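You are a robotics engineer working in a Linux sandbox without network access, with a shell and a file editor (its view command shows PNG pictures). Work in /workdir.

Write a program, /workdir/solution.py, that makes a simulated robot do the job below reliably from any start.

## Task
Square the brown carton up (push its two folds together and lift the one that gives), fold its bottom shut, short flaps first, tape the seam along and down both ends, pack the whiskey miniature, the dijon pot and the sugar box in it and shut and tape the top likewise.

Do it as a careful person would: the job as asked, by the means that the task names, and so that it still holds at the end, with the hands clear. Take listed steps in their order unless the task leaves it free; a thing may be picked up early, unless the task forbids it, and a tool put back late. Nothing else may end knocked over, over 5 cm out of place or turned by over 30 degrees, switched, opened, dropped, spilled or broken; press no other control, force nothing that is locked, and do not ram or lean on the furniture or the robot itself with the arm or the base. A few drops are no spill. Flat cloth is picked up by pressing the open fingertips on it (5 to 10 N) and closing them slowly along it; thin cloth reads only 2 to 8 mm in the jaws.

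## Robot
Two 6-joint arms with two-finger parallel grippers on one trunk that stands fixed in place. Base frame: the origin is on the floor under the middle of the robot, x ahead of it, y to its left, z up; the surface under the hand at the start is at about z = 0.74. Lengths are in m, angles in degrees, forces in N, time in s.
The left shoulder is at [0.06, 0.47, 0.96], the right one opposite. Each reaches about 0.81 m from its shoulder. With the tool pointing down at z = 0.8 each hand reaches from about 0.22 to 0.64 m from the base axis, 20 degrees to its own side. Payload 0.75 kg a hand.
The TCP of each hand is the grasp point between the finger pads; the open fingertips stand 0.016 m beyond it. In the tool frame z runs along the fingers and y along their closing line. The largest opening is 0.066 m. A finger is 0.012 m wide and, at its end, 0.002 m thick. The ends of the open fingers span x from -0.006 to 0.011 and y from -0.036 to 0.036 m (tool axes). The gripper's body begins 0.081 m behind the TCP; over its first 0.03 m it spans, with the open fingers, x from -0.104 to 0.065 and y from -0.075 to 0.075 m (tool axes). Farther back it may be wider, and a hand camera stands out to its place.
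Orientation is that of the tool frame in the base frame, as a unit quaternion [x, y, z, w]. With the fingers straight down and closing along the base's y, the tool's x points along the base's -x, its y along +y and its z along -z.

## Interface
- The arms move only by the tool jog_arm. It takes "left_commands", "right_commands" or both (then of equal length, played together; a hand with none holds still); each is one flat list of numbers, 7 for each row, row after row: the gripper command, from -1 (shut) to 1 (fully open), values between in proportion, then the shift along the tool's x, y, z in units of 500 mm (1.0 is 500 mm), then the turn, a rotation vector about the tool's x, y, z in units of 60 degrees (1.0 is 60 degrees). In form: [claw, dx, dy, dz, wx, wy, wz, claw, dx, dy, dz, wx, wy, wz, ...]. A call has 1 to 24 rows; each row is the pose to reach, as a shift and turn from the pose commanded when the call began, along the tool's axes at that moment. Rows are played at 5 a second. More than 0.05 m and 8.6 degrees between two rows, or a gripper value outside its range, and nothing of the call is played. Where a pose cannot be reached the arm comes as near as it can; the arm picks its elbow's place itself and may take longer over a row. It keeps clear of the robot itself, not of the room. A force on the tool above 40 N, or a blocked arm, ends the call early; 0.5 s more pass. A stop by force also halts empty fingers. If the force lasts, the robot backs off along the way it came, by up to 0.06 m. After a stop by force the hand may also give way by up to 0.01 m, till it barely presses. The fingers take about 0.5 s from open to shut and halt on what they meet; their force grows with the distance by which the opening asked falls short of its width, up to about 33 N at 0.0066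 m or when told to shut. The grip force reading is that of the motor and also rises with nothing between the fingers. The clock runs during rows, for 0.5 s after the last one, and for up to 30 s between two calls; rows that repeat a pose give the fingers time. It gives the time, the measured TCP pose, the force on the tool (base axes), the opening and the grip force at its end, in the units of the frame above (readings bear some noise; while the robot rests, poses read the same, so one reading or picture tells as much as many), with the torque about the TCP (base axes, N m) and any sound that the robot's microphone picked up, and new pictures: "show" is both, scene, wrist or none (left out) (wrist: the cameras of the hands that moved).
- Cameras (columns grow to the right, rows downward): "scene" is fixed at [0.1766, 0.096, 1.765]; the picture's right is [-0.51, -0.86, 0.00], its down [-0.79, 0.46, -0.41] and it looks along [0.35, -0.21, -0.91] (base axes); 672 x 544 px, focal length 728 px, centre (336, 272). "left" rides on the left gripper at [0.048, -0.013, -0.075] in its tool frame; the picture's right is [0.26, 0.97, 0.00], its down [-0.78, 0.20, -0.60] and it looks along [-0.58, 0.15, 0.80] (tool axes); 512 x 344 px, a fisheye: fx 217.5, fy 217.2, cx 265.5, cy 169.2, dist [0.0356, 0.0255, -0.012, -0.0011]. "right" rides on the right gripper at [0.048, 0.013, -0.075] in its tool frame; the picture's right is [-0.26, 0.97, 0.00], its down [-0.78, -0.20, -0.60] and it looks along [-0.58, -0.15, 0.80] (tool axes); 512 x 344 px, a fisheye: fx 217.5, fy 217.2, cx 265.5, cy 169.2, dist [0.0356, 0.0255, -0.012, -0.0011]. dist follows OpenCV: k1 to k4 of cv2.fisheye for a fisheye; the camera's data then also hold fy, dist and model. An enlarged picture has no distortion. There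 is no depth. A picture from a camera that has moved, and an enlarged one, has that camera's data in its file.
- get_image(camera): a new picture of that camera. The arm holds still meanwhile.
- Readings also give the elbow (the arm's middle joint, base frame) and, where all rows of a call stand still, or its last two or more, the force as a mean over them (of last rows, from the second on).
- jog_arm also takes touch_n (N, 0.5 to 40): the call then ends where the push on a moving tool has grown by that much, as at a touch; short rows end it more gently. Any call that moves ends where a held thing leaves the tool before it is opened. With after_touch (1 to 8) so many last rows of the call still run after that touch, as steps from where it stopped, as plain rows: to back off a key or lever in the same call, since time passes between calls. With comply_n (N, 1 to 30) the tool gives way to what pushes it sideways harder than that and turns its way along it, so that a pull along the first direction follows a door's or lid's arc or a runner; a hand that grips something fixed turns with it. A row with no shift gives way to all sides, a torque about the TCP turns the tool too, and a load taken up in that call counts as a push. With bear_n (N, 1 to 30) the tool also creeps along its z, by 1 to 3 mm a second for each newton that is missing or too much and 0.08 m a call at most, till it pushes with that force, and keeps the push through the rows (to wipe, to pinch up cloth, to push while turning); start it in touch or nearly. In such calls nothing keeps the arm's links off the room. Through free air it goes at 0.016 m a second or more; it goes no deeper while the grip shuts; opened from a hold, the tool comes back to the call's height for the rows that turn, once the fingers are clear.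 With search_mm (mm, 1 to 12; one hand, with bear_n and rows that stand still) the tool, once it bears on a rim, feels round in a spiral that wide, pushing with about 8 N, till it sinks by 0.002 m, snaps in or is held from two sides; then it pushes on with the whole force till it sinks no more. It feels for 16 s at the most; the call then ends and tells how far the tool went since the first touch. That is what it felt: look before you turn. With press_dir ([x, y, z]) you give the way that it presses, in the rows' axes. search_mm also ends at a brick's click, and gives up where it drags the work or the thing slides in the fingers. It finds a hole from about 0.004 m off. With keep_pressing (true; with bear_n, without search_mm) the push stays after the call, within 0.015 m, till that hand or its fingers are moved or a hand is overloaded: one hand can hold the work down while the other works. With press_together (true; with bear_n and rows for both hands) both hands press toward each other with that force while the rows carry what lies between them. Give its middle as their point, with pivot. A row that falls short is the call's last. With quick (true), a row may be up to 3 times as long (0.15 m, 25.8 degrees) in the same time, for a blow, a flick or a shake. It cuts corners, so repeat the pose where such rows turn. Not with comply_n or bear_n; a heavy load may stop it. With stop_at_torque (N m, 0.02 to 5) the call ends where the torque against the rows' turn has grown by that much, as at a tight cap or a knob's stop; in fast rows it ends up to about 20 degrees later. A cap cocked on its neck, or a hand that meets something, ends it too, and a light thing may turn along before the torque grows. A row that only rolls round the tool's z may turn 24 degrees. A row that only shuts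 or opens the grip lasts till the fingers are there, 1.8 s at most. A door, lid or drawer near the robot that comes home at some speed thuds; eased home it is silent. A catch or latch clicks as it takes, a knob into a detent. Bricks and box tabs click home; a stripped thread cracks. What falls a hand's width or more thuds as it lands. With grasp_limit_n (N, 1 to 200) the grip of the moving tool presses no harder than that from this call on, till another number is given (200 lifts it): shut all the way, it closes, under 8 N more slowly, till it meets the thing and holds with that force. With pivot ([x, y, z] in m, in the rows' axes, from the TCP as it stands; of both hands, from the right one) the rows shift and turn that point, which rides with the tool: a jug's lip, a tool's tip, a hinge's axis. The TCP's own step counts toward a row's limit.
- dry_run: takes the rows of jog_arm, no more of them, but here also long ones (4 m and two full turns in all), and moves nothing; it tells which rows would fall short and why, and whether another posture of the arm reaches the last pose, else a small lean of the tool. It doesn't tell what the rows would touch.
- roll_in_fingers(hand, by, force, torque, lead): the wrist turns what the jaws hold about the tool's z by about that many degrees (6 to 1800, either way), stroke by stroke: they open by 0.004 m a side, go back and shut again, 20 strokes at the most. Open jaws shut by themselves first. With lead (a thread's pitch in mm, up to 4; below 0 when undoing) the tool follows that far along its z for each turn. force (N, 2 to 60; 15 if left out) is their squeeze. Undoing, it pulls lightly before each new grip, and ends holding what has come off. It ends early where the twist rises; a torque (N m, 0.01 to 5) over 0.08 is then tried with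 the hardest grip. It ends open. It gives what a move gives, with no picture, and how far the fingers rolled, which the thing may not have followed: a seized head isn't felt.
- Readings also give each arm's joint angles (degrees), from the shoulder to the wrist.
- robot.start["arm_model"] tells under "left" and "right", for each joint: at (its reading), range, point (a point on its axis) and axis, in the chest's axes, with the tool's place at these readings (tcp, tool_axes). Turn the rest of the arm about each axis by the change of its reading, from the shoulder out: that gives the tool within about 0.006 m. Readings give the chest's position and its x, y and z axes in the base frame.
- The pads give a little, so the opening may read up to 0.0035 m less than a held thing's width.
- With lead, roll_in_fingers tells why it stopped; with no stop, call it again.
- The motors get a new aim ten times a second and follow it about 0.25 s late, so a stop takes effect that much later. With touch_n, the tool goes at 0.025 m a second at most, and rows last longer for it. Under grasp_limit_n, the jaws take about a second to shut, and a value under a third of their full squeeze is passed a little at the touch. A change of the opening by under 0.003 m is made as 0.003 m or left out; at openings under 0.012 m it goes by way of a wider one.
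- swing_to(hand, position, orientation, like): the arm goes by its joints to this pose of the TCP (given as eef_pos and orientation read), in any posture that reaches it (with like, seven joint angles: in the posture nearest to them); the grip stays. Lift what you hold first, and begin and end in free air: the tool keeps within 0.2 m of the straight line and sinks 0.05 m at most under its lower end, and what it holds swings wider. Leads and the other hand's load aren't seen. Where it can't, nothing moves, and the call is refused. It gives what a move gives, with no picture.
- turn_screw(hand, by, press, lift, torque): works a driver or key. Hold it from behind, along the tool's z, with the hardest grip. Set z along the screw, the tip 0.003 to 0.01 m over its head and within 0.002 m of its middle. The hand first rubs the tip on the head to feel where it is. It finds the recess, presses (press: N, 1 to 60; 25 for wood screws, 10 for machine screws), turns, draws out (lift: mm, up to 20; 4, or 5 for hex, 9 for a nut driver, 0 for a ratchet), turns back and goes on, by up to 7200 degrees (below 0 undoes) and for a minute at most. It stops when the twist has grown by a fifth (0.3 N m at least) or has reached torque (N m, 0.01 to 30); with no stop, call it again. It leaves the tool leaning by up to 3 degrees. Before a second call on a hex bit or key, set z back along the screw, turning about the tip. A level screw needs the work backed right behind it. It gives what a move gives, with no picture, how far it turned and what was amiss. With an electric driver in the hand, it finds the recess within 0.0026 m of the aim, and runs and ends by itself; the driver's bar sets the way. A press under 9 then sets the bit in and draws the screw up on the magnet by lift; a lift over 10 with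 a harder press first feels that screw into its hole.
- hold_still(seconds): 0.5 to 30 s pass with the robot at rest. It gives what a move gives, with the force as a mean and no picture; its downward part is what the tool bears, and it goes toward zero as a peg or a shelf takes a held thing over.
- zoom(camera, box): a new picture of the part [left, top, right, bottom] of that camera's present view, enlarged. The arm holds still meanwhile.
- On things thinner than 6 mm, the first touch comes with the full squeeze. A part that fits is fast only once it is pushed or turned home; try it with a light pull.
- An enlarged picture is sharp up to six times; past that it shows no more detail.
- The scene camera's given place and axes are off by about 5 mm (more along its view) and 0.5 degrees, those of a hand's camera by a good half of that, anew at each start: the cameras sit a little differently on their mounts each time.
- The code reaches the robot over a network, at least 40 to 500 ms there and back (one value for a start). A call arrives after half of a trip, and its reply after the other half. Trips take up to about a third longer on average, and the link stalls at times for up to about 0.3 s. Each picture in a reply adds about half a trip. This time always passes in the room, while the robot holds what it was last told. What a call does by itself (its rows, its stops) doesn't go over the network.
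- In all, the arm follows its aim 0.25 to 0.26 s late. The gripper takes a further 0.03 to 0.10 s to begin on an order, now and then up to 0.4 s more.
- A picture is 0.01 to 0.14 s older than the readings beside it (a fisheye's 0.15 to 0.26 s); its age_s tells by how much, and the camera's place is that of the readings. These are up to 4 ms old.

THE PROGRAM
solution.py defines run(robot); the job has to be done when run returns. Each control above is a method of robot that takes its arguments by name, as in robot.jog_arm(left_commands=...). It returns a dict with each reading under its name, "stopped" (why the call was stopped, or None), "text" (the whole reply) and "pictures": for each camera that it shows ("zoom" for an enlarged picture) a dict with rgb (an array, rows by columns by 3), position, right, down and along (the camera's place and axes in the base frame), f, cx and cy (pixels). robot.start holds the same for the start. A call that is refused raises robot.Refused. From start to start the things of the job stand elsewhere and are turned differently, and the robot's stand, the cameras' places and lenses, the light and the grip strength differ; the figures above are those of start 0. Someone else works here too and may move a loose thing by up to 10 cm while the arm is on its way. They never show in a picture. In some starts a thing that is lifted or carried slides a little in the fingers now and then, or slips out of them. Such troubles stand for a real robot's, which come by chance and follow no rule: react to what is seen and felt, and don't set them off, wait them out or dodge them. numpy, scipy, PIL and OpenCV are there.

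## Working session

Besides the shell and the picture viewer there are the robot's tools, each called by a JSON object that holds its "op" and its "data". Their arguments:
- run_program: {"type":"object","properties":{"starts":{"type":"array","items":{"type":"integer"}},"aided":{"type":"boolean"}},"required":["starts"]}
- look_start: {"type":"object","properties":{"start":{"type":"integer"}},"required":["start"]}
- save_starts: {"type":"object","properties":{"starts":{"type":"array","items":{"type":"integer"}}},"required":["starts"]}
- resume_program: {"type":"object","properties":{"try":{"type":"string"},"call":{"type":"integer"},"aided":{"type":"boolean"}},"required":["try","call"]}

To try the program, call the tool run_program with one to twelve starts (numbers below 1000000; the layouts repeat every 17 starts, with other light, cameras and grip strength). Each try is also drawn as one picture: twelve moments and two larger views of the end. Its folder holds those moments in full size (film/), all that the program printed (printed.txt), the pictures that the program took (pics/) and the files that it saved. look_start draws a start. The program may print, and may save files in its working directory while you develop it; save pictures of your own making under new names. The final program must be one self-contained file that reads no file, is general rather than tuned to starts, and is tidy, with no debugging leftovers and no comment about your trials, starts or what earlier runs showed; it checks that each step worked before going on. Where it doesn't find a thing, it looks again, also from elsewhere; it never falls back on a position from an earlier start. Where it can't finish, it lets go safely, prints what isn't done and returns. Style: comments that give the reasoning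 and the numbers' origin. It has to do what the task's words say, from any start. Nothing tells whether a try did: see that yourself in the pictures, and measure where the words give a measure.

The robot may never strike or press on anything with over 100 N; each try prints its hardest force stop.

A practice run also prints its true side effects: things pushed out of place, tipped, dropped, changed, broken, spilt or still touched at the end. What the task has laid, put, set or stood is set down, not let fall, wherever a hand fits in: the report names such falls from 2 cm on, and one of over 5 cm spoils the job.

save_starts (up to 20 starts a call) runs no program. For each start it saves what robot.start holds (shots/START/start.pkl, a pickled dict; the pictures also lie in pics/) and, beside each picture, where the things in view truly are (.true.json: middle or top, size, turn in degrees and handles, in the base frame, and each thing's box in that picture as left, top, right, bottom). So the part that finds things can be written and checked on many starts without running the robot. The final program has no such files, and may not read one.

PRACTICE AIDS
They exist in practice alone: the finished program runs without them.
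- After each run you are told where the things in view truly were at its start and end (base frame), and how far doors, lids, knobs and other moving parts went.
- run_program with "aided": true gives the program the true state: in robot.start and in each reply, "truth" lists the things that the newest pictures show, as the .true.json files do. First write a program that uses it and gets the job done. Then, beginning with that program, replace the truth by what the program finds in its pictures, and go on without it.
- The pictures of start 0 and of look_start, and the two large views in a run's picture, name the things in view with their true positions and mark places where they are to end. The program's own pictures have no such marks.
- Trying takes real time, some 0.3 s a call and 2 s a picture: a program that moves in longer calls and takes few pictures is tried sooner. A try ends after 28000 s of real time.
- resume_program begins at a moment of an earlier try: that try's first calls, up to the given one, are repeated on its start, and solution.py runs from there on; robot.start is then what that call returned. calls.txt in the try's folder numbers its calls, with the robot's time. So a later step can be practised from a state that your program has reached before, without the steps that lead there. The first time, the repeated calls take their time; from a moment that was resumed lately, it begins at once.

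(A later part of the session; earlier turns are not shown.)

{"op": "run_program", "data": {"starts": [230,234,240,241,242,243,245,246,247,248,249,251]}}

```text
start 230: the program ran to its end; ended at 1631 s after 880 calls; force stops 0; side effects: none; picture: runs/160_start230/film.png
truly, at the start (base frame, m): brown carton middle [0.428, -0.157, 0.754], turned -90.0 degrees; whiskey miniature middle [0.345, 0.157, 0.792], turned 141.0 degrees; brown carton inside top [0.383, -0.157, 0.825], turned -90.0 degrees; dijon pot middle [0.476, 0.256, 0.766], turned -2.0 degrees; sugar box middle [0.598, 0.102, 0.791], turned 97.0 degrees; brown carton back wall middle [0.428, -0.297, 0.763], turned to 178.0 degrees (shut 90.0, open 0.0); brown carton back bottom flap middle [0.342, -0.297, 0.763], turned to 0.0 degrees (shut 90.0, open 0.0); brown carton front bottom flap middle [0.342, -0.157, 0.754], turned to 0.0 degrees (shut 90.0, open 0.0); brown carton left wall middle [0.428, -0.127, 0.76], turned to 2.0 degrees (shut 90.0, open 0.0); brown carton left bottom flap middle [0.346, -0.127, 0.76], turned to 0.0 degrees (shut 90.0, open 0.0); grey packing board middle [0.453, -0.227, 0.746], turned -90.0 degrees; brown carton back top flap middle [0.514, -0.297, 0.763], turned to 0.0 degrees (shut 90.0, open 0.0); brown carton front top flap middle [0.514, -0.157, 0.754], turned to 0.0 degrees (shut 90.0, open 0.0); brown carton left top flap middle [0.511, -0.127, 0.76], turned to 0.0 degrees (shut 90.0, open 0.0); red tape gun middle [0.451, -0.542, 0.781], turned 0.0 degrees; carton leaflet middle [0.772, -0.151, 0.873], turned -88.0 degrees
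truly, at the end (base frame, m): brown carton middle [0.404, -0.139, 0.804], turned 177.0 degrees; red tape gun middle [0.467, -0.536, 0.781], turned 0.0 degrees
truly, parts that move: brown carton back wall turns from 90 (shut) to 0 (open) degrees: 178 at the start, 45 to 178 on the way, 92.6 at the end; brown carton back bottom flap turns from 90 (shut) to 0 (open) degrees: 0 at the start, 0 to 90.4 on the way, 90 at the end; brown carton front bottom flap turns from 90 (shut) to 0 (open) degrees: 0 at the start, -1.3 to 90.5 on the way, 90 at the end; brown carton left wall turns from 90 (shut) to 0 (open) degrees: 2 at the start, 2 to 135 on the way, 87.4 at the end; brown carton left bottom flap turns from 90 (shut) to 0 (open) degrees: 0 at the start, 0 to 160.2 on the way, 89.7 at the end; brown carton back top flap turns from 90 (shut) to 0 (open) degrees: 0 at the start, -108.1 to 90.4 on the way, 90.2 at the end; brown carton front top flap turns from 90 (shut) to 0 (open) degrees: 0 at the start, -107.7 to 90.4 on the way, 90.2 at the end; brown carton left top flap turns from 90 (shut) to 0 (open) degrees: 0 at the start, -0.2 to 164.5 on the way, 91.6 at the end
The carton is packed and taped at both ends.

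start 234: the program ran to its end; ended at 3957 s after 2112 calls; force stops 2, the hardest at 40 N; side effects: none; picture: runs/160_start234/film.png
truly, at the start (base frame, m): whiskey miniature middle [0.367, 0.146, 0.792], turned 76.0 degrees; brown carton inside top [0.482, -0.112, 0.825], turned -101.0 degrees; dijon pot middle [0.506, 0.102, 0.785], turned 24.0 degrees; sugar box middle [0.648, 0.169, 0.791], turned -173.0 degrees; brown carton front bottom flap middle [0.441, -0.104, 0.754], turned to 0.0 degrees (shut 90.0, open 0.0); brown carton left bottom flap middle [0.45, -0.075, 0.76], turned to 0.0 degrees (shut 90.0, open 0.0); brown carton back bottom flap middle [0.415, -0.241, 0.763], turned to 0.0 degrees (shut 90.0, open 0.0); brown carton right bottom flap middle [0.413, -0.272, 0.756], turned to -0.0 degrees (shut 90.0, open 0.0); grey packing board middle [0.5, -0.172, 0.746], turned -90.0 degrees; brown carton left wall middle [0.531, -0.09, 0.76], turned to 2.0 degrees (shut 90.0, open 0.0); brown carton back wall middle [0.5, -0.258, 0.763], turned to 178.0 degrees (shut 90.0, open 0.0); brown carton right wall middle [0.494, -0.287, 0.756], turned to 2.0 degrees (shut 90.0, open 0.0)
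truly, at the end (base frame, m): brown carton middle [0.389, -0.164, 0.804], turned 161.0 degrees; whiskey miniature middle [0.402, -0.129, 0.795], turned 58.0 degrees; dijon pot middle [0.349, -0.089, 0.792], turned -28.0 degrees
truly, parts that move: brown carton front bottom flap turns from 90 (shut) to 0 (open) degrees: 0 at the start, -0.3 to 90.4 on the way, 90 at the end; brown carton left bottom flap turns from 90 (shut) to 0 (open) degrees: 0 at the start, 0 to 154.7 on the way, 89.7 at the end; brown carton back bottom flap turns from 90 (shut) to 0 (open) degrees: 0 at the start, 0 to 90.3 on the way, 90 at the end; brown carton right bottom flap turns from 90 (shut) to 0 (open) degrees: -0 at the start, -0 to 162.5 on the way, 89.7 at the end; brown carton left wall turns from 90 (shut) to 0 (open) degrees: 2 at the start, 2 to 135 on the way, 88.1 at the end; brown carton back wall turns from 90 (shut) to 0 (open) degrees: 178 at the start, 45 to 178 on the way, 91.9 at the end; brown carton right wall turns from 90 (shut) to 0 (open) degrees: 2 at the start, 2 to 135 on the way, 88.1 at the end; brown carton left top flap turns from 90 (shut) to 0 (open) degrees: 0 at the start, -0.3 to 160 on the way, 90.2 at the end
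Trouble with taping the top: the tape does not stick all along.
Trouble with taping the top: stopped in row 4 (right hand): the force on the tool passed its limit at 40 N (the readings are from after the stop); the commanded pose is now the measured one.
Trouble with taping the top: stopped in row 8 (right hand): the force on the tool passed its limit at 40 N (the readings are from after the stop); the commanded pose is now the measured one.
Not done: taping the top; leaving the tape gun in its place; taking the hands clear.

start 240: the program ran to its end; ended at 1489 s after 846 calls; force stops 0; side effects: none; picture: runs/160_start240/film.png
truly, at the start (base frame, m): brown carton middle [0.321, -0.087, 0.754], turned -90.0 degrees; whiskey miniature middle [0.225, 0.2, 0.792], turned -15.0 degrees; brown carton inside top [0.277, -0.087, 0.825], turned -90.0 degrees; dijon pot middle [0.394, 0.209, 0.785], turned -51.0 degrees; sugar box middle [0.505, 0.086, 0.791], turned -151.0 degrees; brown carton left wall middle [0.321, -0.057, 0.76], turned to 2.0 degrees (shut 90.0, open 0.0); brown carton left top flap middle [0.404, -0.056, 0.76], turned to 0.0 degrees (shut 90.0, open 0.0); brown carton front top flap middle [0.408, -0.087, 0.754], turned to 0.0 degrees (shut 90.0, open 0.0); grey packing board middle [0.347, -0.157, 0.746], turned -90.0 degrees; brown carton left bottom flap middle [0.239, -0.057, 0.76], turned to 0.0 degrees (shut 90.0, open 0.0); brown carton front bottom flap middle [0.235, -0.087, 0.754], turned to 0.0 degrees (shut 90.0, open 0.0); brown carton back wall middle [0.322, -0.227, 0.763], turned to 178.0 degrees (shut 90.0, open 0.0); brown carton back top flap middle [0.408, -0.226, 0.763], turned to 0.0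 degrees (shut 90.0, open 0.0); brown carton back bottom flap middle [0.236, -0.227, 0.763], turned to 0.0 degrees (shut 90.0, open 0.0); carton leaflet middle [0.671, -0.151, 0.873], turned -88.0 degrees; red tape gun middle [0.347, -0.472, 0.781], turned 0.0 degrees
truly, at the end (base frame, m): brown carton middle [0.368, -0.129, 0.804], turned -177.0 degrees; red tape gun middle [0.359, -0.466, 0.781], turned 0.0 degrees
truly, parts that move: brown carton left wall turns from 90 (shut) to 0 (open) degrees: 2 at the start, 2 to 135 on the way, 87.3 at the end; brown carton left top flap turns from 90 (shut) to 0 (open) degrees: 0 at the start, -0.5 to 163.3 on the way, 91.1 at the end; brown carton front top flap turns from 90 (shut) to 0 (open) degrees: 0 at the start, -111 to 90.4 on the way, 90.2 at the end; brown carton left bottom flap turns from 90 (shut) to 0 (open) degrees: 0 at the start, 0 to 161.9 on the way, 89.7 at the end; brown carton front bottom flap turns from 90 (shut) to 0 (open) degrees: 0 at the start, -0.5 to 90.4 on the way, 90 at the end; brown carton back wall turns from 90 (shut) to 0 (open) degrees: 178 at the start, 45 to 178 on the way, 92.7 at the end; brown carton back top flap turns from 90 (shut) to 0 (open) degrees: 0 at the start, -106.9 to 90.4 on the way, 90.2 at the end; brown carton back bottom flap turns from 90 (shut) to 0 (open) degrees: 0 at the start, 0 to 90.4 on the way, 90 at the end
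The carton is packed and taped at both ends.

start 241: the program ran to its end; ended at 1063 s after 612 calls; force stops 3, the hardest at 40 N; side effects: none; picture: runs/160_start241/film.png
truly, at the start (base frame, m): whiskey miniature middle [0.369, 0.152, 0.792], turned 74.0 degrees; brown carton inside top [0.386, -0.095, 0.825], turned -90.0 degrees; dijon pot middle [0.506, 0.079, 0.785], turned -57.0 degrees; sugar box middle [0.588, 0.176, 0.791], turned -79.0 degrees; brown carton left bottom flap middle [0.348, -0.065, 0.76], turned to 0.0 degrees (shut 90.0, open 0.0); brown carton front bottom flap middle [0.344, -0.095, 0.754], turned to 0.0 degrees (shut 90.0, open 0.0); brown carton back bottom flap middle [0.345, -0.235, 0.763], turned to 0.0 degrees (shut 90.0, open 0.0); brown carton left wall middle [0.431, -0.064, 0.76], turned to 2.0 degrees (shut 90.0, open 0.0); brown carton back wall middle [0.431, -0.234, 0.763], turned to 178.0 degrees (shut 90.0, open 0.0); grey packing board middle [0.456, -0.164, 0.746], turned -90.0 degrees; brown carton left top flap middle [0.513, -0.064, 0.76], turned to 0.0 degrees (shut 90.0, open 0.0); brown carton front top flap middle [0.517, -0.094, 0.754], turned to 0.0 degrees (shut 90.0, open 0.0); brown carton back top flap middle [0.518, -0.234, 0.763], turned to 0.0 degrees (shut 90.0, open 0.0)
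truly, at the end (base frame, m): brown carton middle [0.411, -0.134, 0.873], turned 0.0 degrees; whiskey miniature middle [0.312, 0.462, 0.78], turned 74.0 degrees; brown carton inside top [0.412, -0.062, 0.918], turned 0.0 degrees; dijon pot middle [0.428, 0.465, 0.773], turned -58.0 degrees; sugar box middle [0.551, 0.467, 0.779], turned -79.0 degrees
truly, parts that move: brown carton left bottom flap turns from 90 (shut) to 0 (open) degrees: 0 at the start, 0 to 157.5 on the way, 89.9 at the end; brown carton front bottom flap turns from 90 (shut) to 0 (open) degrees: 0 at the start, -0.6 to 90.4 on the way, 88.3 at the end; brown carton back bottom flap turns from 90 (shut) to 0 (open) degrees: 0 at the start, 0 to 90.4 on the way, 90.2 at the end; brown carton left wall turns from 90 (shut) to 0 (open) degrees: 2 at the start, 2 to 135 on the way, 87.2 at the end; brown carton back wall turns from 90 (shut) to 0 (open) degrees: 178 at the start, 45 to 178 on the way, 92.8 at the end; brown carton left top flap turns from 90 (shut) to 0 (open) degrees: 0 at the start, 0 to 0 on the way, -0 at the end; brown carton front top flap turns from 90 (shut) to 0 (open) degrees: 0 at the start, -2.7 to 4 on the way, 0 at the end; brown carton back top flap turns from 90 (shut) to 0 (open) degrees: 0 at the start, -2.4 to 4.4 on the way, 1.1 at the end
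Trouble with taping the bottom: stopped in row 9 (right hand): the force on the tool passed its limit at 40 N (the readings are from after the stop); the commanded pose is now the measured one.
Trouble with taping the bottom: stopped in row 9 (right hand): the force on the tool passed its limit at 40 N (the readings are from after the stop); the commanded pose is now the measured one.
While letting go: stopped in row 4 (right hand): the force on the tool passed its limit at 40 N (the readings are from after the stop); the commanded pose is now the measured one
While letting go: the right hand cannot reach [ 0.55 -0.11  0.76]
Trouble with taping the bottom: the tape gun is not to be found.
While letting go: the right hand cannot reach [ 0.56 -0.34  1.06]
Not done: taping the bottom; turning the carton over; opening its top; packing the goods; shutting the top; taping the top; leaving the tape gun in its place; taking the hands clear.

start 242: the program ran to its end; ended at 1446 s after 835 calls; force stops 0; side effects: none; picture: runs/160_start242/film.png
truly, at the start (base frame, m): brown carton middle [0.43, -0.07, 0.754], turned -88.0 degrees; whiskey miniature middle [0.306, 0.244, 0.792], turned 132.0 degrees; brown carton inside top [0.385, -0.072, 0.825], turned -88.0 degrees; dijon pot middle [0.391, 0.164, 0.785], turned -27.0 degrees; sugar box middle [0.478, 0.257, 0.791], turned -148.0 degrees; brown carton left bottom flap middle [0.346, -0.043, 0.76], turned to 0.0 degrees (shut 90.0, open 0.0); brown carton front bottom flap middle [0.343, -0.073, 0.754], turned to 0.0 degrees (shut 90.0, open 0.0); grey packing board middle [0.397, -0.115, 0.746], turned -90.0 degrees; brown carton left wall middle [0.429, -0.04, 0.76], turned to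 2.0 degrees (shut 90.0, open 0.0); brown carton back bottom flap middle [0.348, -0.213, 0.763], turned to 0.0 degrees (shut 90.0, open 0.0); brown carton back wall middle [0.435, -0.21, 0.763], turned to 178.0 degrees (shut 90.0, open 0.0); brown carton left top flap middle [0.511, -0.037, 0.76], turned to 0.0 degrees (shut 90.0, open 0.0); brown carton front top flap middle [0.516, -0.067, 0.754], turned to 0.0 degrees (shut 90.0, open 0.0); brown carton back top flap middle [0.521, -0.207, 0.763], turned to 0.0 degrees (shut 90.0, open 0.0); red tape gun middle [0.396, -0.43, 0.781], turned 0.0 degrees; carton leaflet middle [0.726, -0.091, 0.873], turned -96.0 degrees
truly, at the end (base frame, m): brown carton middle [0.408, -0.137, 0.804], turned 177.0 degrees
truly, parts that move: brown carton left bottom flap turns from 90 (shut) to 0 (open) degrees: 0 at the start, 0 to 160.1 on the way, 89.7 at the end; brown carton front bottom flap turns from 90 (shut) to 0 (open) degrees: 0 at the start, -0.7 to 90.4 on the way, 90 at the end; brown carton left wall turns from 90 (shut) to 0 (open) degrees: 2 at the start, 2 to 135 on the way, 87.4 at the end; brown carton back bottom flap turns from 90 (shut) to 0 (open) degrees: 0 at the start, 0 to 90.4 on the way, 90 at the end; brown carton back wall turns from 90 (shut) to 0 (open) degrees: 178 at the start, 45 to 178 on the way, 92.6 at the end; brown carton left top flap turns from 90 (shut) to 0 (open) degrees: 0 at the start, -0.3 to 159.8 on the way, 89.9 at the end; brown carton front top flap turns from 90 (shut) to 0 (open) degrees: 0 at the start, -110.1 to 90.4 on the way, 90.2 at the end; brown carton back top flap turns from 90 (shut) to 0 (open) degrees: 0 at the start, -106.3 to 90.4 on the way, 90.2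 at the end
The carton is packed and taped at both ends.

start 243: the program ran to its end; ended at 1580 s after 826 calls; force stops 0; side effects: none; picture: runs/160_start243/film.png
truly, at the start (base frame, m): whiskey miniature middle [0.428, 0.197, 0.792], turned 85.0 degrees; brown carton inside top [0.428, -0.029, 0.825], turned -90.0 degrees; dijon pot middle [0.527, 0.251, 0.785], turned -83.0 degrees; sugar box middle [0.621, 0.118, 0.791], turned 100.0 degrees; brown carton left bottom flap middle [0.39, 0.001, 0.76], turned to 0.0 degrees (shut 90.0, open 0.0); brown carton front bottom flap middle [0.386, -0.029, 0.754], turned to 0.0 degrees (shut 90.0, open 0.0); brown carton back bottom flap middle [0.385, -0.169, 0.763], turned to 0.0 degrees (shut 90.0, open 0.0); brown carton left wall middle [0.472, 0.001, 0.76], turned to 2.0 degrees (shut 90.0, open 0.0); brown carton back wall middle [0.472, -0.169, 0.763], turned to 178.0 degrees (shut 90.0, open 0.0); grey packing board middle [0.497, -0.099, 0.746], turned -90.0 degrees; brown carton left top flap middle [0.555, 0.0, 0.76], turned to 0.0 degrees (shut 90.0, open 0.0); brown carton front top flap middle [0.559, -0.03, 0.754], turned to 0.0 degrees (shut 90.0, open 0.0); brown carton back top flap middle [0.558, -0.17, 0.763], turned to 0.0 degrees (shut 90.0, open 0.0)
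truly, at the end (base frame, m): brown carton middle [0.42, -0.141, 0.804], turned 177.0 degrees
truly, parts that move: brown carton left bottom flap turns from 90 (shut) to 0 (open) degrees: 0 at the start, 0 to 158.8 on the way, 89.7 at the end; brown carton front bottom flap turns from 90 (shut) to 0 (open) degrees: 0 at the start, 0 to 90.4 on the way, 90 at the end; brown carton back bottom flap turns from 90 (shut) to 0 (open) degrees: 0 at the start, 0 to 90.3 on the way, 90 at the end; brown carton left wall turns from 90 (shut) to 0 (open) degrees: 2 at the start, 2 to 135 on the way, 87.4 at the end; brown carton back wall turns from 90 (shut) to 0 (open) degrees: 178 at the start, 45 to 178 on the way, 92.6 at the end; brown carton left top flap turns from 90 (shut) to 0 (open) degrees: 0 at the start, -0.8 to 162.6 on the way, 91.1 at the end; brown carton front top flap turns from 90 (shut) to 0 (open) degrees: 0 at the start, -108.4 to 90.4 on the way, 90.2 at the end; brown carton back top flap turns from 90 (shut) to 0 (open) degrees: 0 at the start, -104.6 to 90.4 on the way, 90.2 at the end
The carton is packed and taped at both ends.

start 245: the program ran to its end; ended at 1704 s after 925 calls; force stops 0; side effects: none; picture: runs/160_start245/film.png
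truly, at the start (base frame, m): brown carton middle [0.372, -0.195, 0.754], turned -90.0 degrees; whiskey miniature middle [0.413, 0.083, 0.792], turned -80.0 degrees; brown carton inside top [0.327, -0.195, 0.825], turned -90.0 degrees; dijon pot middle [0.268, 0.078, 0.785], turned -80.0 degrees; sugar box middle [0.512, 0.064, 0.791], turned 2.0 degrees; brown carton back bottom flap middle [0.286, -0.335, 0.763], turned to 0.0 degrees (shut 90.0, open 0.0); brown carton back wall middle [0.372, -0.335, 0.763], turned to 178.0 degrees (shut 90.0, open 0.0); brown carton left wall middle [0.372, -0.165, 0.76], turned to 2.0 degrees (shut 90.0, open 0.0); brown carton front bottom flap middle [0.286, -0.195, 0.754], turned to 0.0 degrees (shut 90.0, open 0.0); brown carton left bottom flap middle [0.29, -0.165, 0.76], turned to 0.0 degrees (shut 90.0, open 0.0); grey packing board middle [0.397, -0.265, 0.746], turned -90.0 degrees; brown carton left top flap middle [0.455, -0.165, 0.76], turned to 0.0 degrees (shut 90.0, open 0.0); brown carton back top flap middle [0.458, -0.335, 0.763], turned to 0.0 degrees (shut 90.0, open 0.0); brown carton front top flap middle [0.458, -0.195, 0.754], turned to 0.0 degrees (shut 90.0, open 0.0); red tape gun middle [0.396, -0.58, 0.781], turned 0.0 degrees
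truly, at the end (base frame, m): brown carton middle [0.401, -0.141, 0.804], turned 177.0 degrees; red tape gun middle [0.421, -0.575, 0.781], turned 0.0 degrees
truly, parts that move: brown carton back bottom flap turns from 90 (shut) to 0 (open) degrees: 0 at the start, 0 to 90.4 on the way, 90 at the end; brown carton back wall turns from 90 (shut) to 0 (open) degrees: 178 at the start, 45 to 178 on the way, 92.6 at the end; brown carton left wall turns from 90 (shut) to 0 (open) degrees: 2 at the start, 2 to 135 on the way, 87.4 at the end; brown carton front bottom flap turns from 90 (shut) to 0 (open) degrees: 0 at the start, 0 to 90.4 on the way, 90 at the end; brown carton left bottom flap turns from 90 (shut) to 0 (open) degrees: 0 at the start, 0 to 162.9 on the way, 90.3 at the end; brown carton left top flap turns from 90 (shut) to 0 (open) degrees: 0 at the start, -0.4 to 164.5 on the way, 89.9 at the end; brown carton back top flap turns from 90 (shut) to 0 (open) degrees: 0 at the start, -104.9 to 90.3 on the way, 90.2 at the end; brown carton front top flap turns from 90 (shut) to 0 (open) degrees: 0 at the start, -109.9 to 90.4 on the way, 90.2 at the end
The carton is packed and taped at both ends.

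start 246: the program ran to its end; ended at 1715 s after 901 calls; force stops 0; side effects: none; picture: runs/160_start246/film.png
truly, at the start (base frame, m): brown carton middle [0.322, -0.195, 0.754], turned -90.0 degrees; whiskey miniature middle [0.347, -0.01, 0.792], turned 143.0 degrees; brown carton inside top [0.277, -0.195, 0.825], turned -90.0 degrees; dijon pot middle [0.386, 0.108, 0.785], turned 104.0 degrees; sugar box middle [0.504, -0.025, 0.791], turned -15.0 degrees; brown carton left wall middle [0.322, -0.165, 0.76], turned to 2.0 degrees (shut 90.0, open 0.0); brown carton left top flap middle [0.405, -0.165, 0.76], turned to 0.0 degrees (shut 90.0, open 0.0); brown carton back wall middle [0.322, -0.335, 0.763], turned to 178.0 degrees (shut 90.0, open 0.0); brown carton back bottom flap middle [0.236, -0.335, 0.763], turned to 0.0 degrees (shut 90.0, open 0.0); grey packing board middle [0.347, -0.265, 0.746], turned -90.0 degrees; brown carton back top flap middle [0.408, -0.335, 0.763], turned to 0.0 degrees (shut 90.0, open 0.0); brown carton left bottom flap middle [0.24, -0.165, 0.76], turned to 0.0 degrees (shut 90.0, open 0.0); brown carton front bottom flap middle [0.236, -0.195, 0.754], turned to 0.0 degrees (shut 90.0, open 0.0); brown carton front top flap middle [0.408, -0.195, 0.754], turned to 0.0 degrees (shut 90.0, open 0.0); carton leaflet middle [0.66, -0.251, 0.873], turned -90.0 degrees
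truly, at the end (base frame, m): brown carton middle [0.379, -0.127, 0.804], turned -176.0 degrees; red tape gun middle [0.361, -0.574, 0.781], turned 0.0 degrees
truly, parts that move: brown carton left wall turns from 90 (shut) to 0 (open) degrees: 2 at the start, 2 to 135 on the way, 87.4 at the end; brown carton left top flap turns from 90 (shut) to 0 (open) degrees: 0 at the start, -0.3 to 166.4 on the way, 91.1 at the end; brown carton back wall turns from 90 (shut) to 0 (open) degrees: 178 at the start, 45 to 178 on the way, 92.6 at the end; brown carton back bottom flap turns from 90 (shut) to 0 (open) degrees: 0 at the start, 0 to 90.4 on the way, 90 at the end; brown carton back top flap turns from 90 (shut) to 0 (open) degrees: 0 at the start, -108.1 to 90.4 on the way, 90.2 at the end; brown carton left bottom flap turns from 90 (shut) to 0 (open) degrees: 0 at the start, 0 to 159.3 on the way, 89.7 at the end; brown carton front bottom flap turns from 90 (shut) to 0 (open) degrees: 0 at the start, -0.2 to 90.4 on the way, 90 at the end; brown carton front top flap turns from 90 (shut) to 0 (open) degrees: 0 at the start, -111.8 to 90.4 on the way, 90.2 at the end
The carton is packed and taped at both ends.

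start 247: the program ran to its end; ended at 1513 s after 857 calls; force stops 0; side effects: none; picture: runs/160_start247/film.png
truly, at the start (base frame, m): brown carton middle [0.428, -0.157, 0.754], turned -90.0 degrees; whiskey miniature middle [0.345, 0.157, 0.792], turned 141.0 degrees; brown carton inside top [0.383, -0.157, 0.825], turned -90.0 degrees; dijon pot middle [0.476, 0.256, 0.766], turned -2.0 degrees; sugar box middle [0.598, 0.102, 0.791], turned 97.0 degrees; brown carton left bottom flap middle [0.346, -0.127, 0.76], turned to 0.0 degrees (shut 90.0, open 0.0); brown carton front bottom flap middle [0.342, -0.157, 0.754], turned to 0.0 degrees (shut 90.0, open 0.0); brown carton back bottom flap middle [0.342, -0.297, 0.763], turned to 0.0 degrees (shut 90.0, open 0.0); brown carton left wall middle [0.428, -0.127, 0.76], turned to 2.0 degrees (shut 90.0, open 0.0); brown carton back wall middle [0.428, -0.297, 0.763], turned to 178.0 degrees (shut 90.0, open 0.0); grey packing board middle [0.453, -0.227, 0.746], turned -90.0 degrees; brown carton left top flap middle [0.511, -0.127, 0.76], turned to 0.0 degrees (shut 90.0, open 0.0); brown carton front top flap middle [0.514, -0.157, 0.754], turned to 0.0 degrees (shut 90.0, open 0.0); brown carton back top flap middle [0.514, -0.297, 0.763], turned to 0.0 degrees (shut 90.0, open 0.0)
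truly, at the end (base frame, m): brown carton middle [0.403, -0.141, 0.804], turned 176.0 degrees; red tape gun middle [0.465, -0.541, 0.781], turned -1.0 degrees
truly, parts that move: brown carton left bottom flap turns from 90 (shut) to 0 (open) degrees: 0 at the start, 0 to 159.1 on the way, 89.7 at the end; brown carton front bottom flap turns from 90 (shut) to 0 (open) degrees: 0 at the start, -0.2 to 91 on the way, 90 at the end; brown carton back bottom flap turns from 90 (shut) to 0 (open) degrees: 0 at the start, 0 to 90.7 on the way, 90 at the end; brown carton left wall turns from 90 (shut) to 0 (open) degrees: 2 at the start, 2 to 135 on the way, 87.4 at the end; brown carton back wall turns from 90 (shut) to 0 (open) degrees: 178 at the start, 45 to 178 on the way, 92.6 at the end; brown carton left top flap turns from 90 (shut) to 0 (open) degrees: 0 at the start, -0.1 to 168.2 on the way, 92.9 at the end; brown carton front top flap turns from 90 (shut) to 0 (open) degrees: 0 at the start, -108.2 to 90.4 on the way, 90.2 at the end; brown carton back top flap turns from 90 (shut) to 0 (open) degrees: 0 at the start, -107.1 to 90.4 on the way, 90.2 at the end
The carton is packed and taped at both ends.

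start 248: the program ran to its end; ended at 1661 s after 910 calls; force stops 0; side effects: none; picture: runs/160_start248/film.png
truly, at the start (base frame, m): brown carton middle [0.472, -0.09, 0.754], turned -87.0 degrees; whiskey miniature middle [0.51, 0.194, 0.792], turned 76.0 degrees; brown carton inside top [0.428, -0.093, 0.825], turned -87.0 degrees; dijon pot middle [0.492, 0.111, 0.785], turned -112.0 degrees; sugar box middle [0.616, 0.108, 0.791], turned -108.0 degrees; brown carton left bottom flap middle [0.388, -0.065, 0.76], turned to 0.0 degrees (shut 90.0, open 0.0); brown carton front bottom flap middle [0.386, -0.095, 0.754], turned to 0.0 degrees (shut 90.0, open 0.0); brown carton back bottom flap middle [0.395, -0.235, 0.763], turned to 0.0 degrees (shut 90.0, open 0.0); brown carton left wall middle [0.47, -0.06, 0.76], turned to 2.0 degrees (shut 90.0, open 0.0); grey packing board middle [0.452, -0.224, 0.746], turned -91.0 degrees; brown carton back wall middle [0.481, -0.23, 0.763], turned to 178.0 degrees (shut 90.0, open 0.0); brown carton left top flap middle [0.553, -0.055, 0.76], turned to 0.0 degrees (shut 90.0, open 0.0); brown carton front top flap middle [0.558, -0.085, 0.754], turned to 0.0 degrees (shut 90.0, open 0.0); brown carton back top flap middle [0.567, -0.225, 0.763], turned to 0.0 degrees (shut 90.0, open 0.0)
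truly, at the end (base frame, m): brown carton middle [0.418, -0.142, 0.804], turned 176.0 degrees; red tape gun middle [0.466, -0.534, 0.781], turned -1.0 degrees
truly, parts that move: brown carton left bottom flap turns from 90 (shut) to 0 (open) degrees: 0 at the start, 0 to 160.5 on the way, 89.7 at the end; brown carton front bottom flap turns from 90 (shut) to 0 (open) degrees: 0 at the start, 0 to 90.4 on the way, 90 at the end; brown carton back bottom flap turns from 90 (shut) to 0 (open) degrees: 0 at the start, 0 to 90.4 on the way, 90 at the end; brown carton left wall turns from 90 (shut) to 0 (open) degrees: 2 at the start, 2 to 135 on the way, 87.4 at the end; brown carton back wall turns from 90 (shut) to 0 (open) degrees: 178 at the start, 45 to 178 on the way, 92.6 at the end; brown carton left top flap turns from 90 (shut) to 0 (open) degrees: 0 at the start, -0.5 to 164.6 on the way, 96.8 at the end; brown carton front top flap turns from 90 (shut) to 0 (open) degrees: 0 at the start, -111.3 to 90.5 on the way, 90.2 at the end; brown carton back top flap turns from 90 (shut) to 0 (open) degrees: 0 at the start, -109.3 to 90.4 on the way, 90.2 at the end
Picking it up again: the tape gun slipped out of the fingers.
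The carton is packed and taped at both ends.

start 249: the program ran to its end; ended at 1704 s after 861 calls; force stops 0; side effects: none; picture: runs/160_start249/film.png
truly, at the start (base frame, m): brown carton middle [0.326, -0.14, 0.754], turned -90.0 degrees; whiskey miniature middle [0.27, 0.003, 0.792], turned -73.0 degrees; brown carton inside top [0.281, -0.139, 0.825], turned -90.0 degrees; dijon pot middle [0.251, 0.136, 0.785], turned 12.0 degrees; sugar box middle [0.518, 0.074, 0.791], turned 6.0 degrees; brown carton left wall middle [0.326, -0.109, 0.76], turned to 2.0 degrees (shut 90.0, open 0.0); brown carton left top flap middle [0.408, -0.11, 0.76], turned to 0.0 degrees (shut 90.0, open 0.0); brown carton left bottom flap middle [0.243, -0.109, 0.76], turned to 0.0 degrees (shut 90.0, open 0.0); brown carton back wall middle [0.325, -0.279, 0.763], turned to 178.0 degrees (shut 90.0, open 0.0); brown carton back top flap middle [0.412, -0.28, 0.763], turned to 0.0 degrees (shut 90.0, open 0.0); grey packing board middle [0.35, -0.21, 0.746], turned -90.0 degrees; brown carton front top flap middle [0.412, -0.14, 0.754], turned to 0.0 degrees (shut 90.0, open 0.0); brown carton back bottom flap middle [0.239, -0.279, 0.763], turned to 0.0 degrees (shut 90.0, open 0.0); brown carton front bottom flap middle [0.239, -0.139, 0.754], turned to 0.0 degrees (shut 90.0, open 0.0); carton leaflet middle [0.677, -0.17, 0.873], turned -88.0 degrees; red tape gun middle [0.348, -0.524, 0.781], turned 0.0 degrees
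truly, at the end (base frame, m): brown carton middle [0.38, -0.121, 0.804], turned -174.0 degrees; red tape gun middle [0.362, -0.518, 0.781], turned 0.0 degrees
truly, parts that move: brown carton left wall turns from 90 (shut) to 0 (open) degrees: 2 at the start, 2 to 135 on the way, 87.5 at the end; brown carton left top flap turns from 90 (shut) to 0 (open) degrees: 0 at the start, -0.2 to 164.7 on the way, 92.6 at the end; brown carton left bottom flap turns from 90 (shut) to 0 (open) degrees: 0 at the start, 0 to 158.5 on the way, 89.7 at the end; brown carton back wall turns from 90 (shut) to 0 (open) degrees: 178 at the start, 45 to 178 on the way, 92.5 at the end; brown carton back top flap turns from 90 (shut) to 0 (open) degrees: 0 at the start, -106.1 to 90.4 on the way, 90.2 at the end; brown carton front top flap turns from 90 (shut) to 0 (open) degrees: 0 at the start, -109.1 to 90.5 on the way, 90.2 at the end; brown carton back bottom flap turns from 90 (shut) to 0 (open) degrees: 0 at the start, 0 to 90.4 on the way, 90 at the end; brown carton front bottom flap turns from 90 (shut) to 0 (open) degrees: 0 at the start, -0.8 to 90.4 on the way, 90 at the end
The carton is packed and taped at both ends.

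start 251: the program ran to its end; ended at 1583 s after 890 calls; force stops 0; side effects: none; picture: runs/160_start251/film.png
truly, at the start (base frame, m): whiskey miniature middle [0.367, 0.146, 0.792], turned 76.0 degrees; brown carton inside top [0.482, -0.112, 0.825], turned -101.0 degrees; dijon pot middle [0.506, 0.102, 0.785], turned 24.0 degrees; sugar box middle [0.648, 0.169, 0.791], turned -173.0 degrees; brown carton front bottom flap middle [0.441, -0.104, 0.754], turned to 0.0 degrees (shut 90.0, open 0.0); brown carton back bottom flap middle [0.415, -0.241, 0.763], turned to 0.0 degrees (shut 90.0, open 0.0); brown carton left bottom flap middle [0.45, -0.075, 0.76], turned to 0.0 degrees (shut 90.0, open 0.0); grey packing board middle [0.5, -0.172, 0.746], turned -90.0 degrees; brown carton back wall middle [0.5, -0.258, 0.763], turned to 178.0 degrees (shut 90.0, open 0.0); brown carton left wall middle [0.531, -0.09, 0.76], turned to 2.0 degrees (shut 90.0, open 0.0); brown carton left top flap middle [0.612, -0.106, 0.76], turned to 0.0 degrees (shut 90.0, open 0.0); brown carton front top flap middle [0.611, -0.136, 0.754], turned to 0.0 degrees (shut 90.0, open 0.0); brown carton back top flap middle [0.585, -0.274, 0.763], turned to 0.0 degrees (shut 90.0, open 0.0)
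truly, at the end (base frame, m): brown carton middle [0.426, -0.15, 0.804], turned 175.0 degrees
truly, parts that move: brown carton front bottom flap turns from 90 (shut) to 0 (open) degrees: 0 at the start, -0.4 to 90.4 on the way, 90 at the end; brown carton back bottom flap turns from 90 (shut) to 0 (open) degrees: 0 at the start, 0 to 90.4 on the way, 90 at the end; brown carton left bottom flap turns from 90 (shut) to 0 (open) degrees: 0 at the start, 0 to 159.6 on the way, 89.7 at the end; brown carton back wall turns from 90 (shut) to 0 (open) degrees: 178 at the start, 45 to 178 on the way, 92.7 at the end; brown carton left wall turns from 90 (shut) to 0 (open) degrees: 2 at the start, 2 to 135 on the way, 87.3 at the end; brown carton left top flap turns from 90 (shut) to 0 (open) degrees: 0 at the start, -0.2 to 166.8 on the way, 91.3 at the end; brown carton front top flap turns from 90 (shut) to 0 (open) degrees: 0 at the start, -109.7 to 90.4 on the way, 90.2 at the end; brown carton back top flap turns from 90 (shut) to 0 (open) degrees: 0 at the start, -111 to 90.4 on the way, 90.2 at the end
Trouble with opening its top: the right hand cannot reach [ 0.53 -0.07  0.95].
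The carton is packed and taped at both ends.
```

```bash
cd /workdir; cp solution.py final_d.py; cmp solution.py runs/160_start251/solution.py && echo same; timeout 60 python3 dev/ends.py v/a.png 160_start240 160_start242 160_start243 160_start245 160_start246; timeout 60 python3 dev/ends.py v/b.png 160_start247 160_start248 160_start249 160_start251 160_start230; grep -n "dbg\|traceback" solution.py | head -3; awk 'length>120' solution.py | wc -l
```

```text
same
160_start240 [(485, 1.0), (881, 0.93)]
160_start242 [(470, 0.99), (864, 0.93)]
160_start243 [(481, 0.99), (861, 0.93)]
160_start245 [(496, 0.99), (959, 0.92)]
160_start246 [(495, 0.99), (939, 0.92)]
160_start247 [(506, 1.0), (892, 0.93)]
160_start248 [(485, 1.0), (942, 0.93)]
160_start249 [(499, 1.01), (895, 0.93)]
160_start251 [(497, 1.0), (922, 0.93)]
160_start230 [(482, 1.0), (912, 0.93)]
0
```

View /workdir/v/a.png

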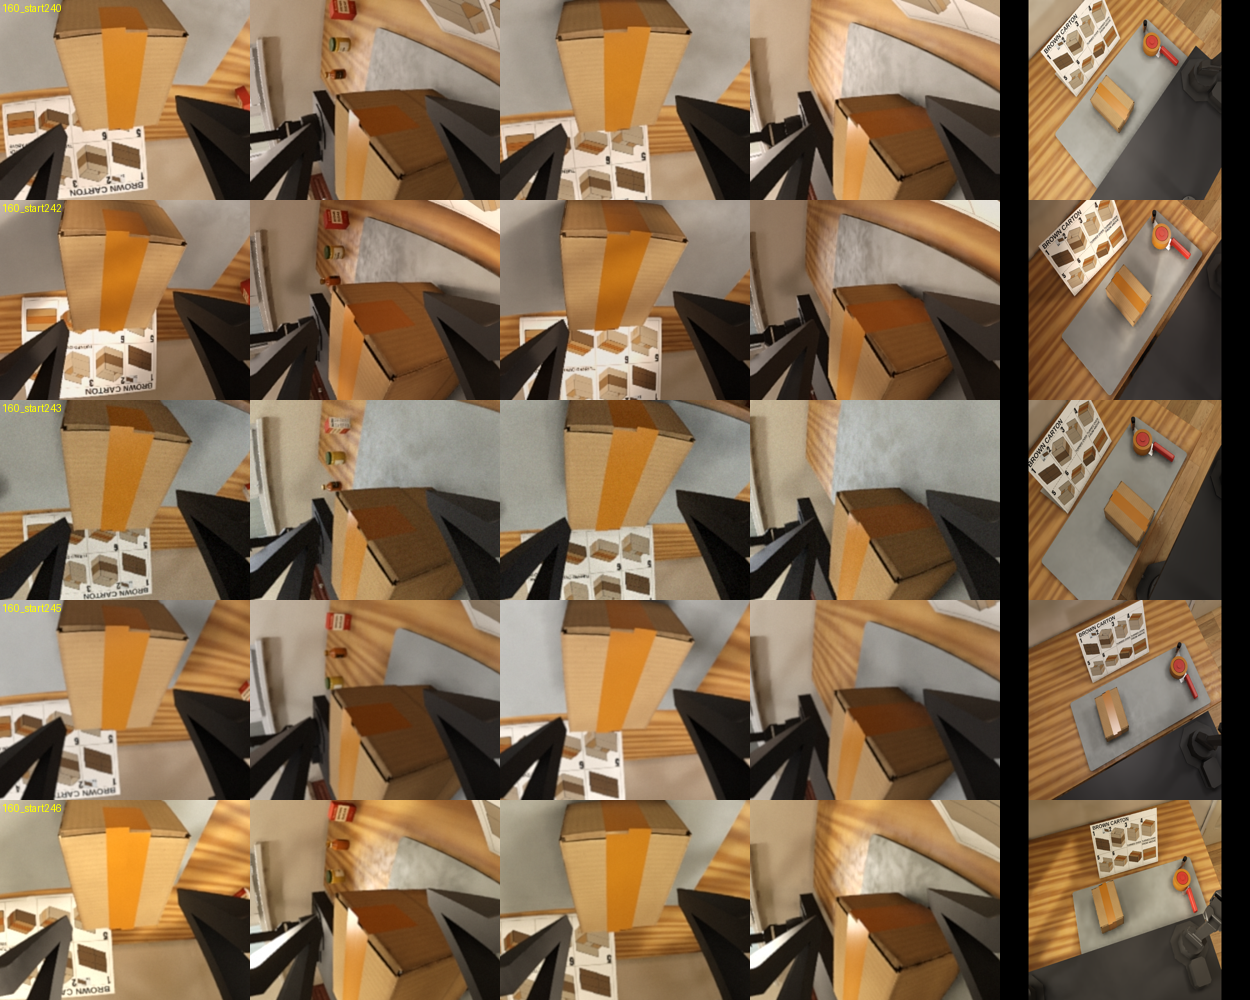

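View /workdir/v/b.png

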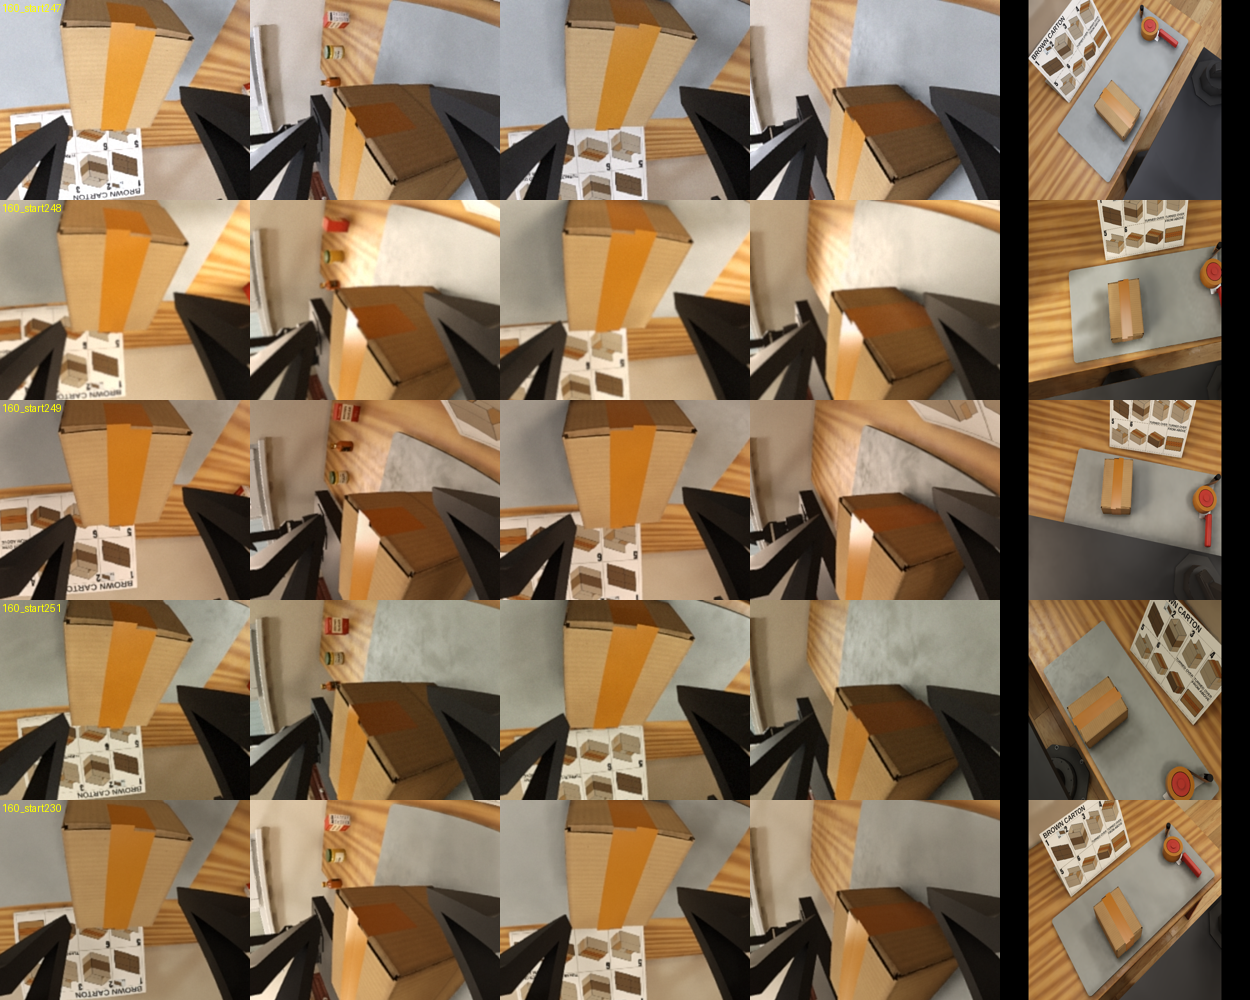

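View /workdir/runs/160_start241/film.png

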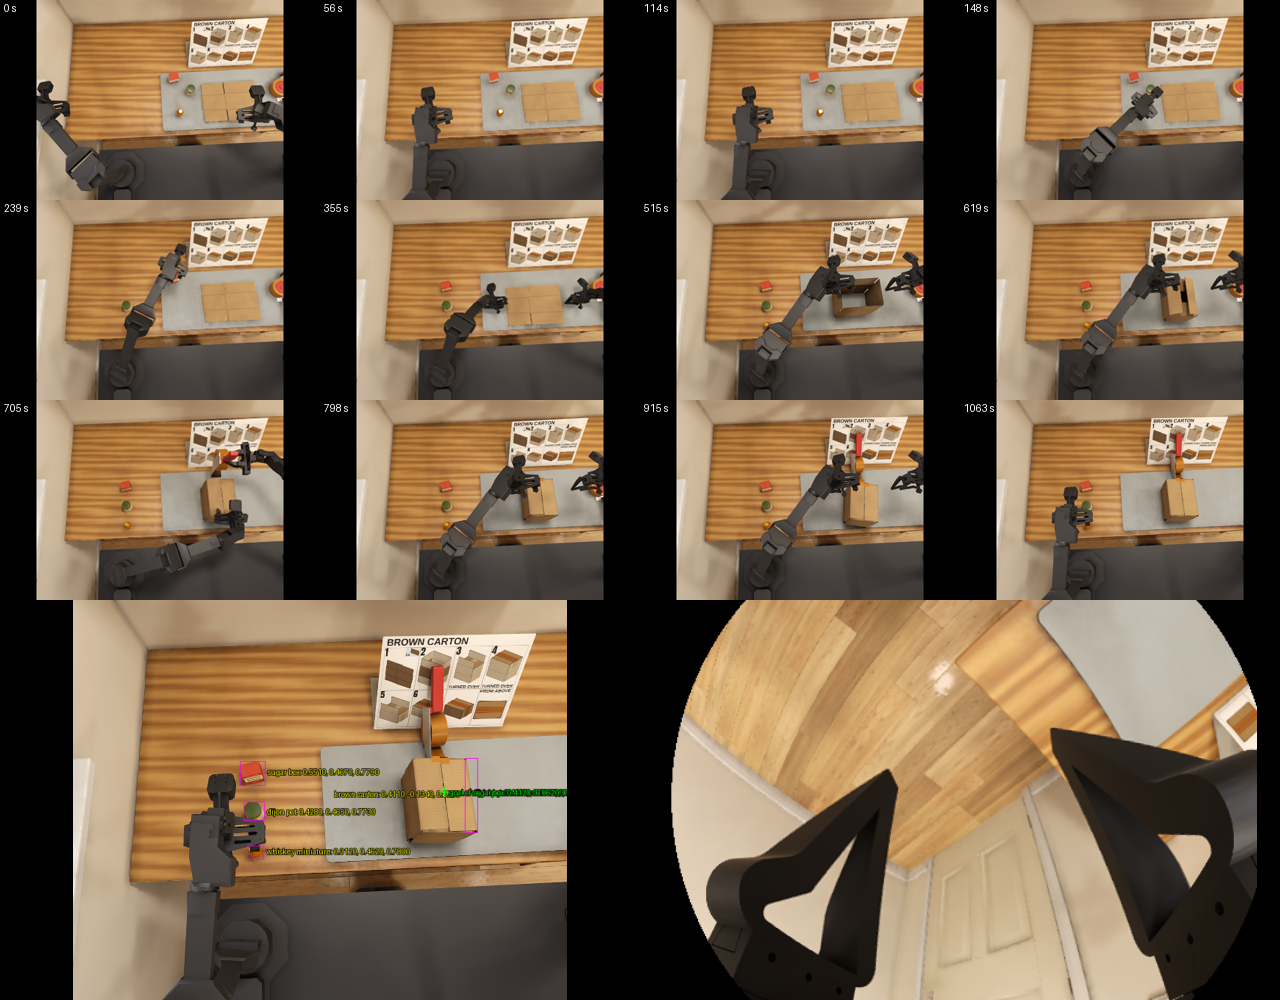

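View /workdir/runs/160_start234/film.png

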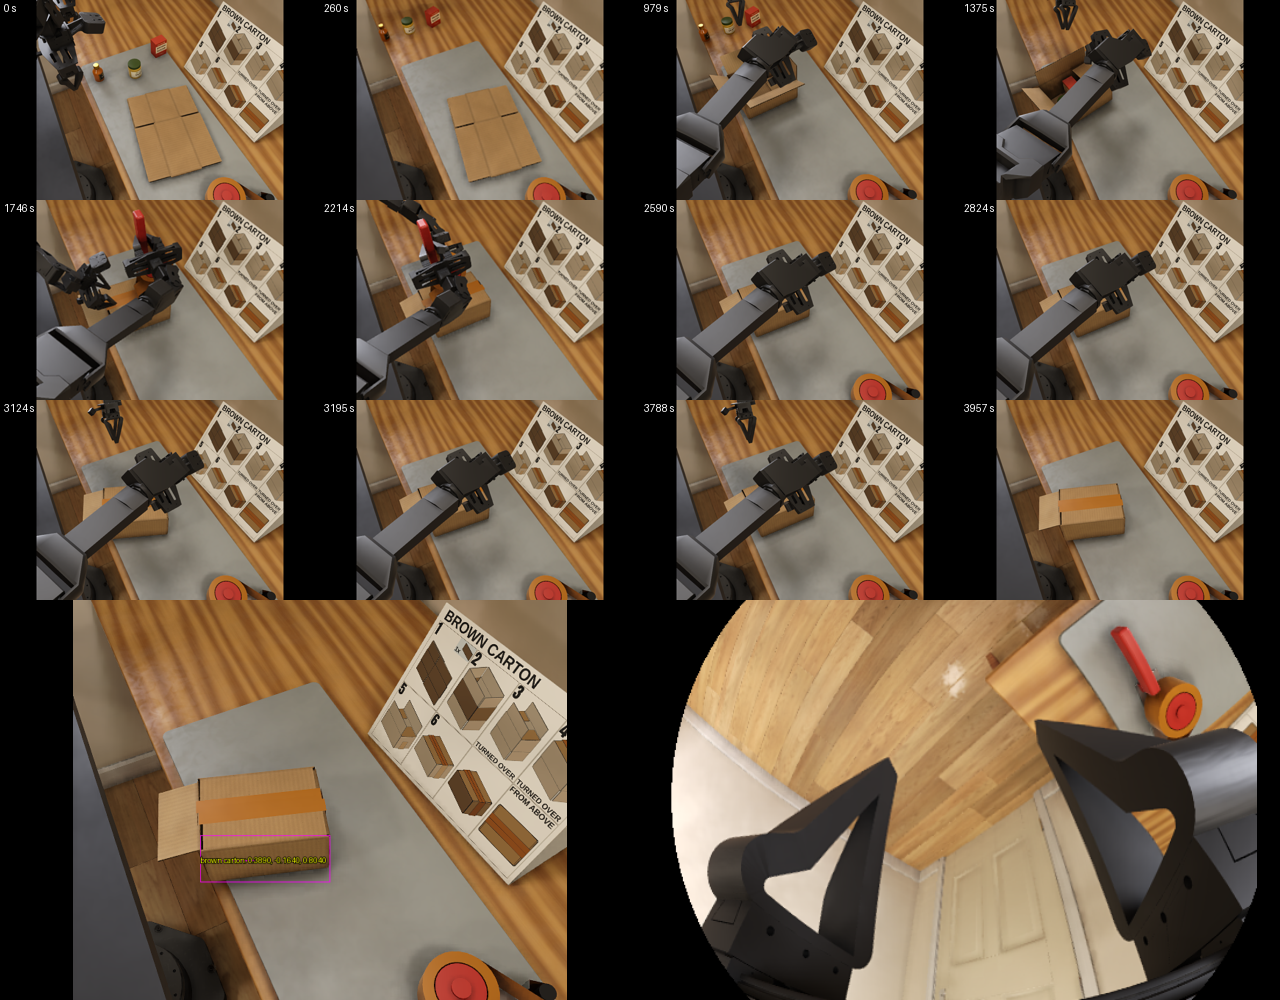

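```bash
cd /workdir; cmp solution.py runs/160_start251/solution.py && echo "solution.py is the tested file"; python3 -m py_compile solution.py && echo compiles; grep -nE "open\(|pickle|truth|start [0-9]" solution.py | head
```

```text
solution.py is the tested file
compiles
```

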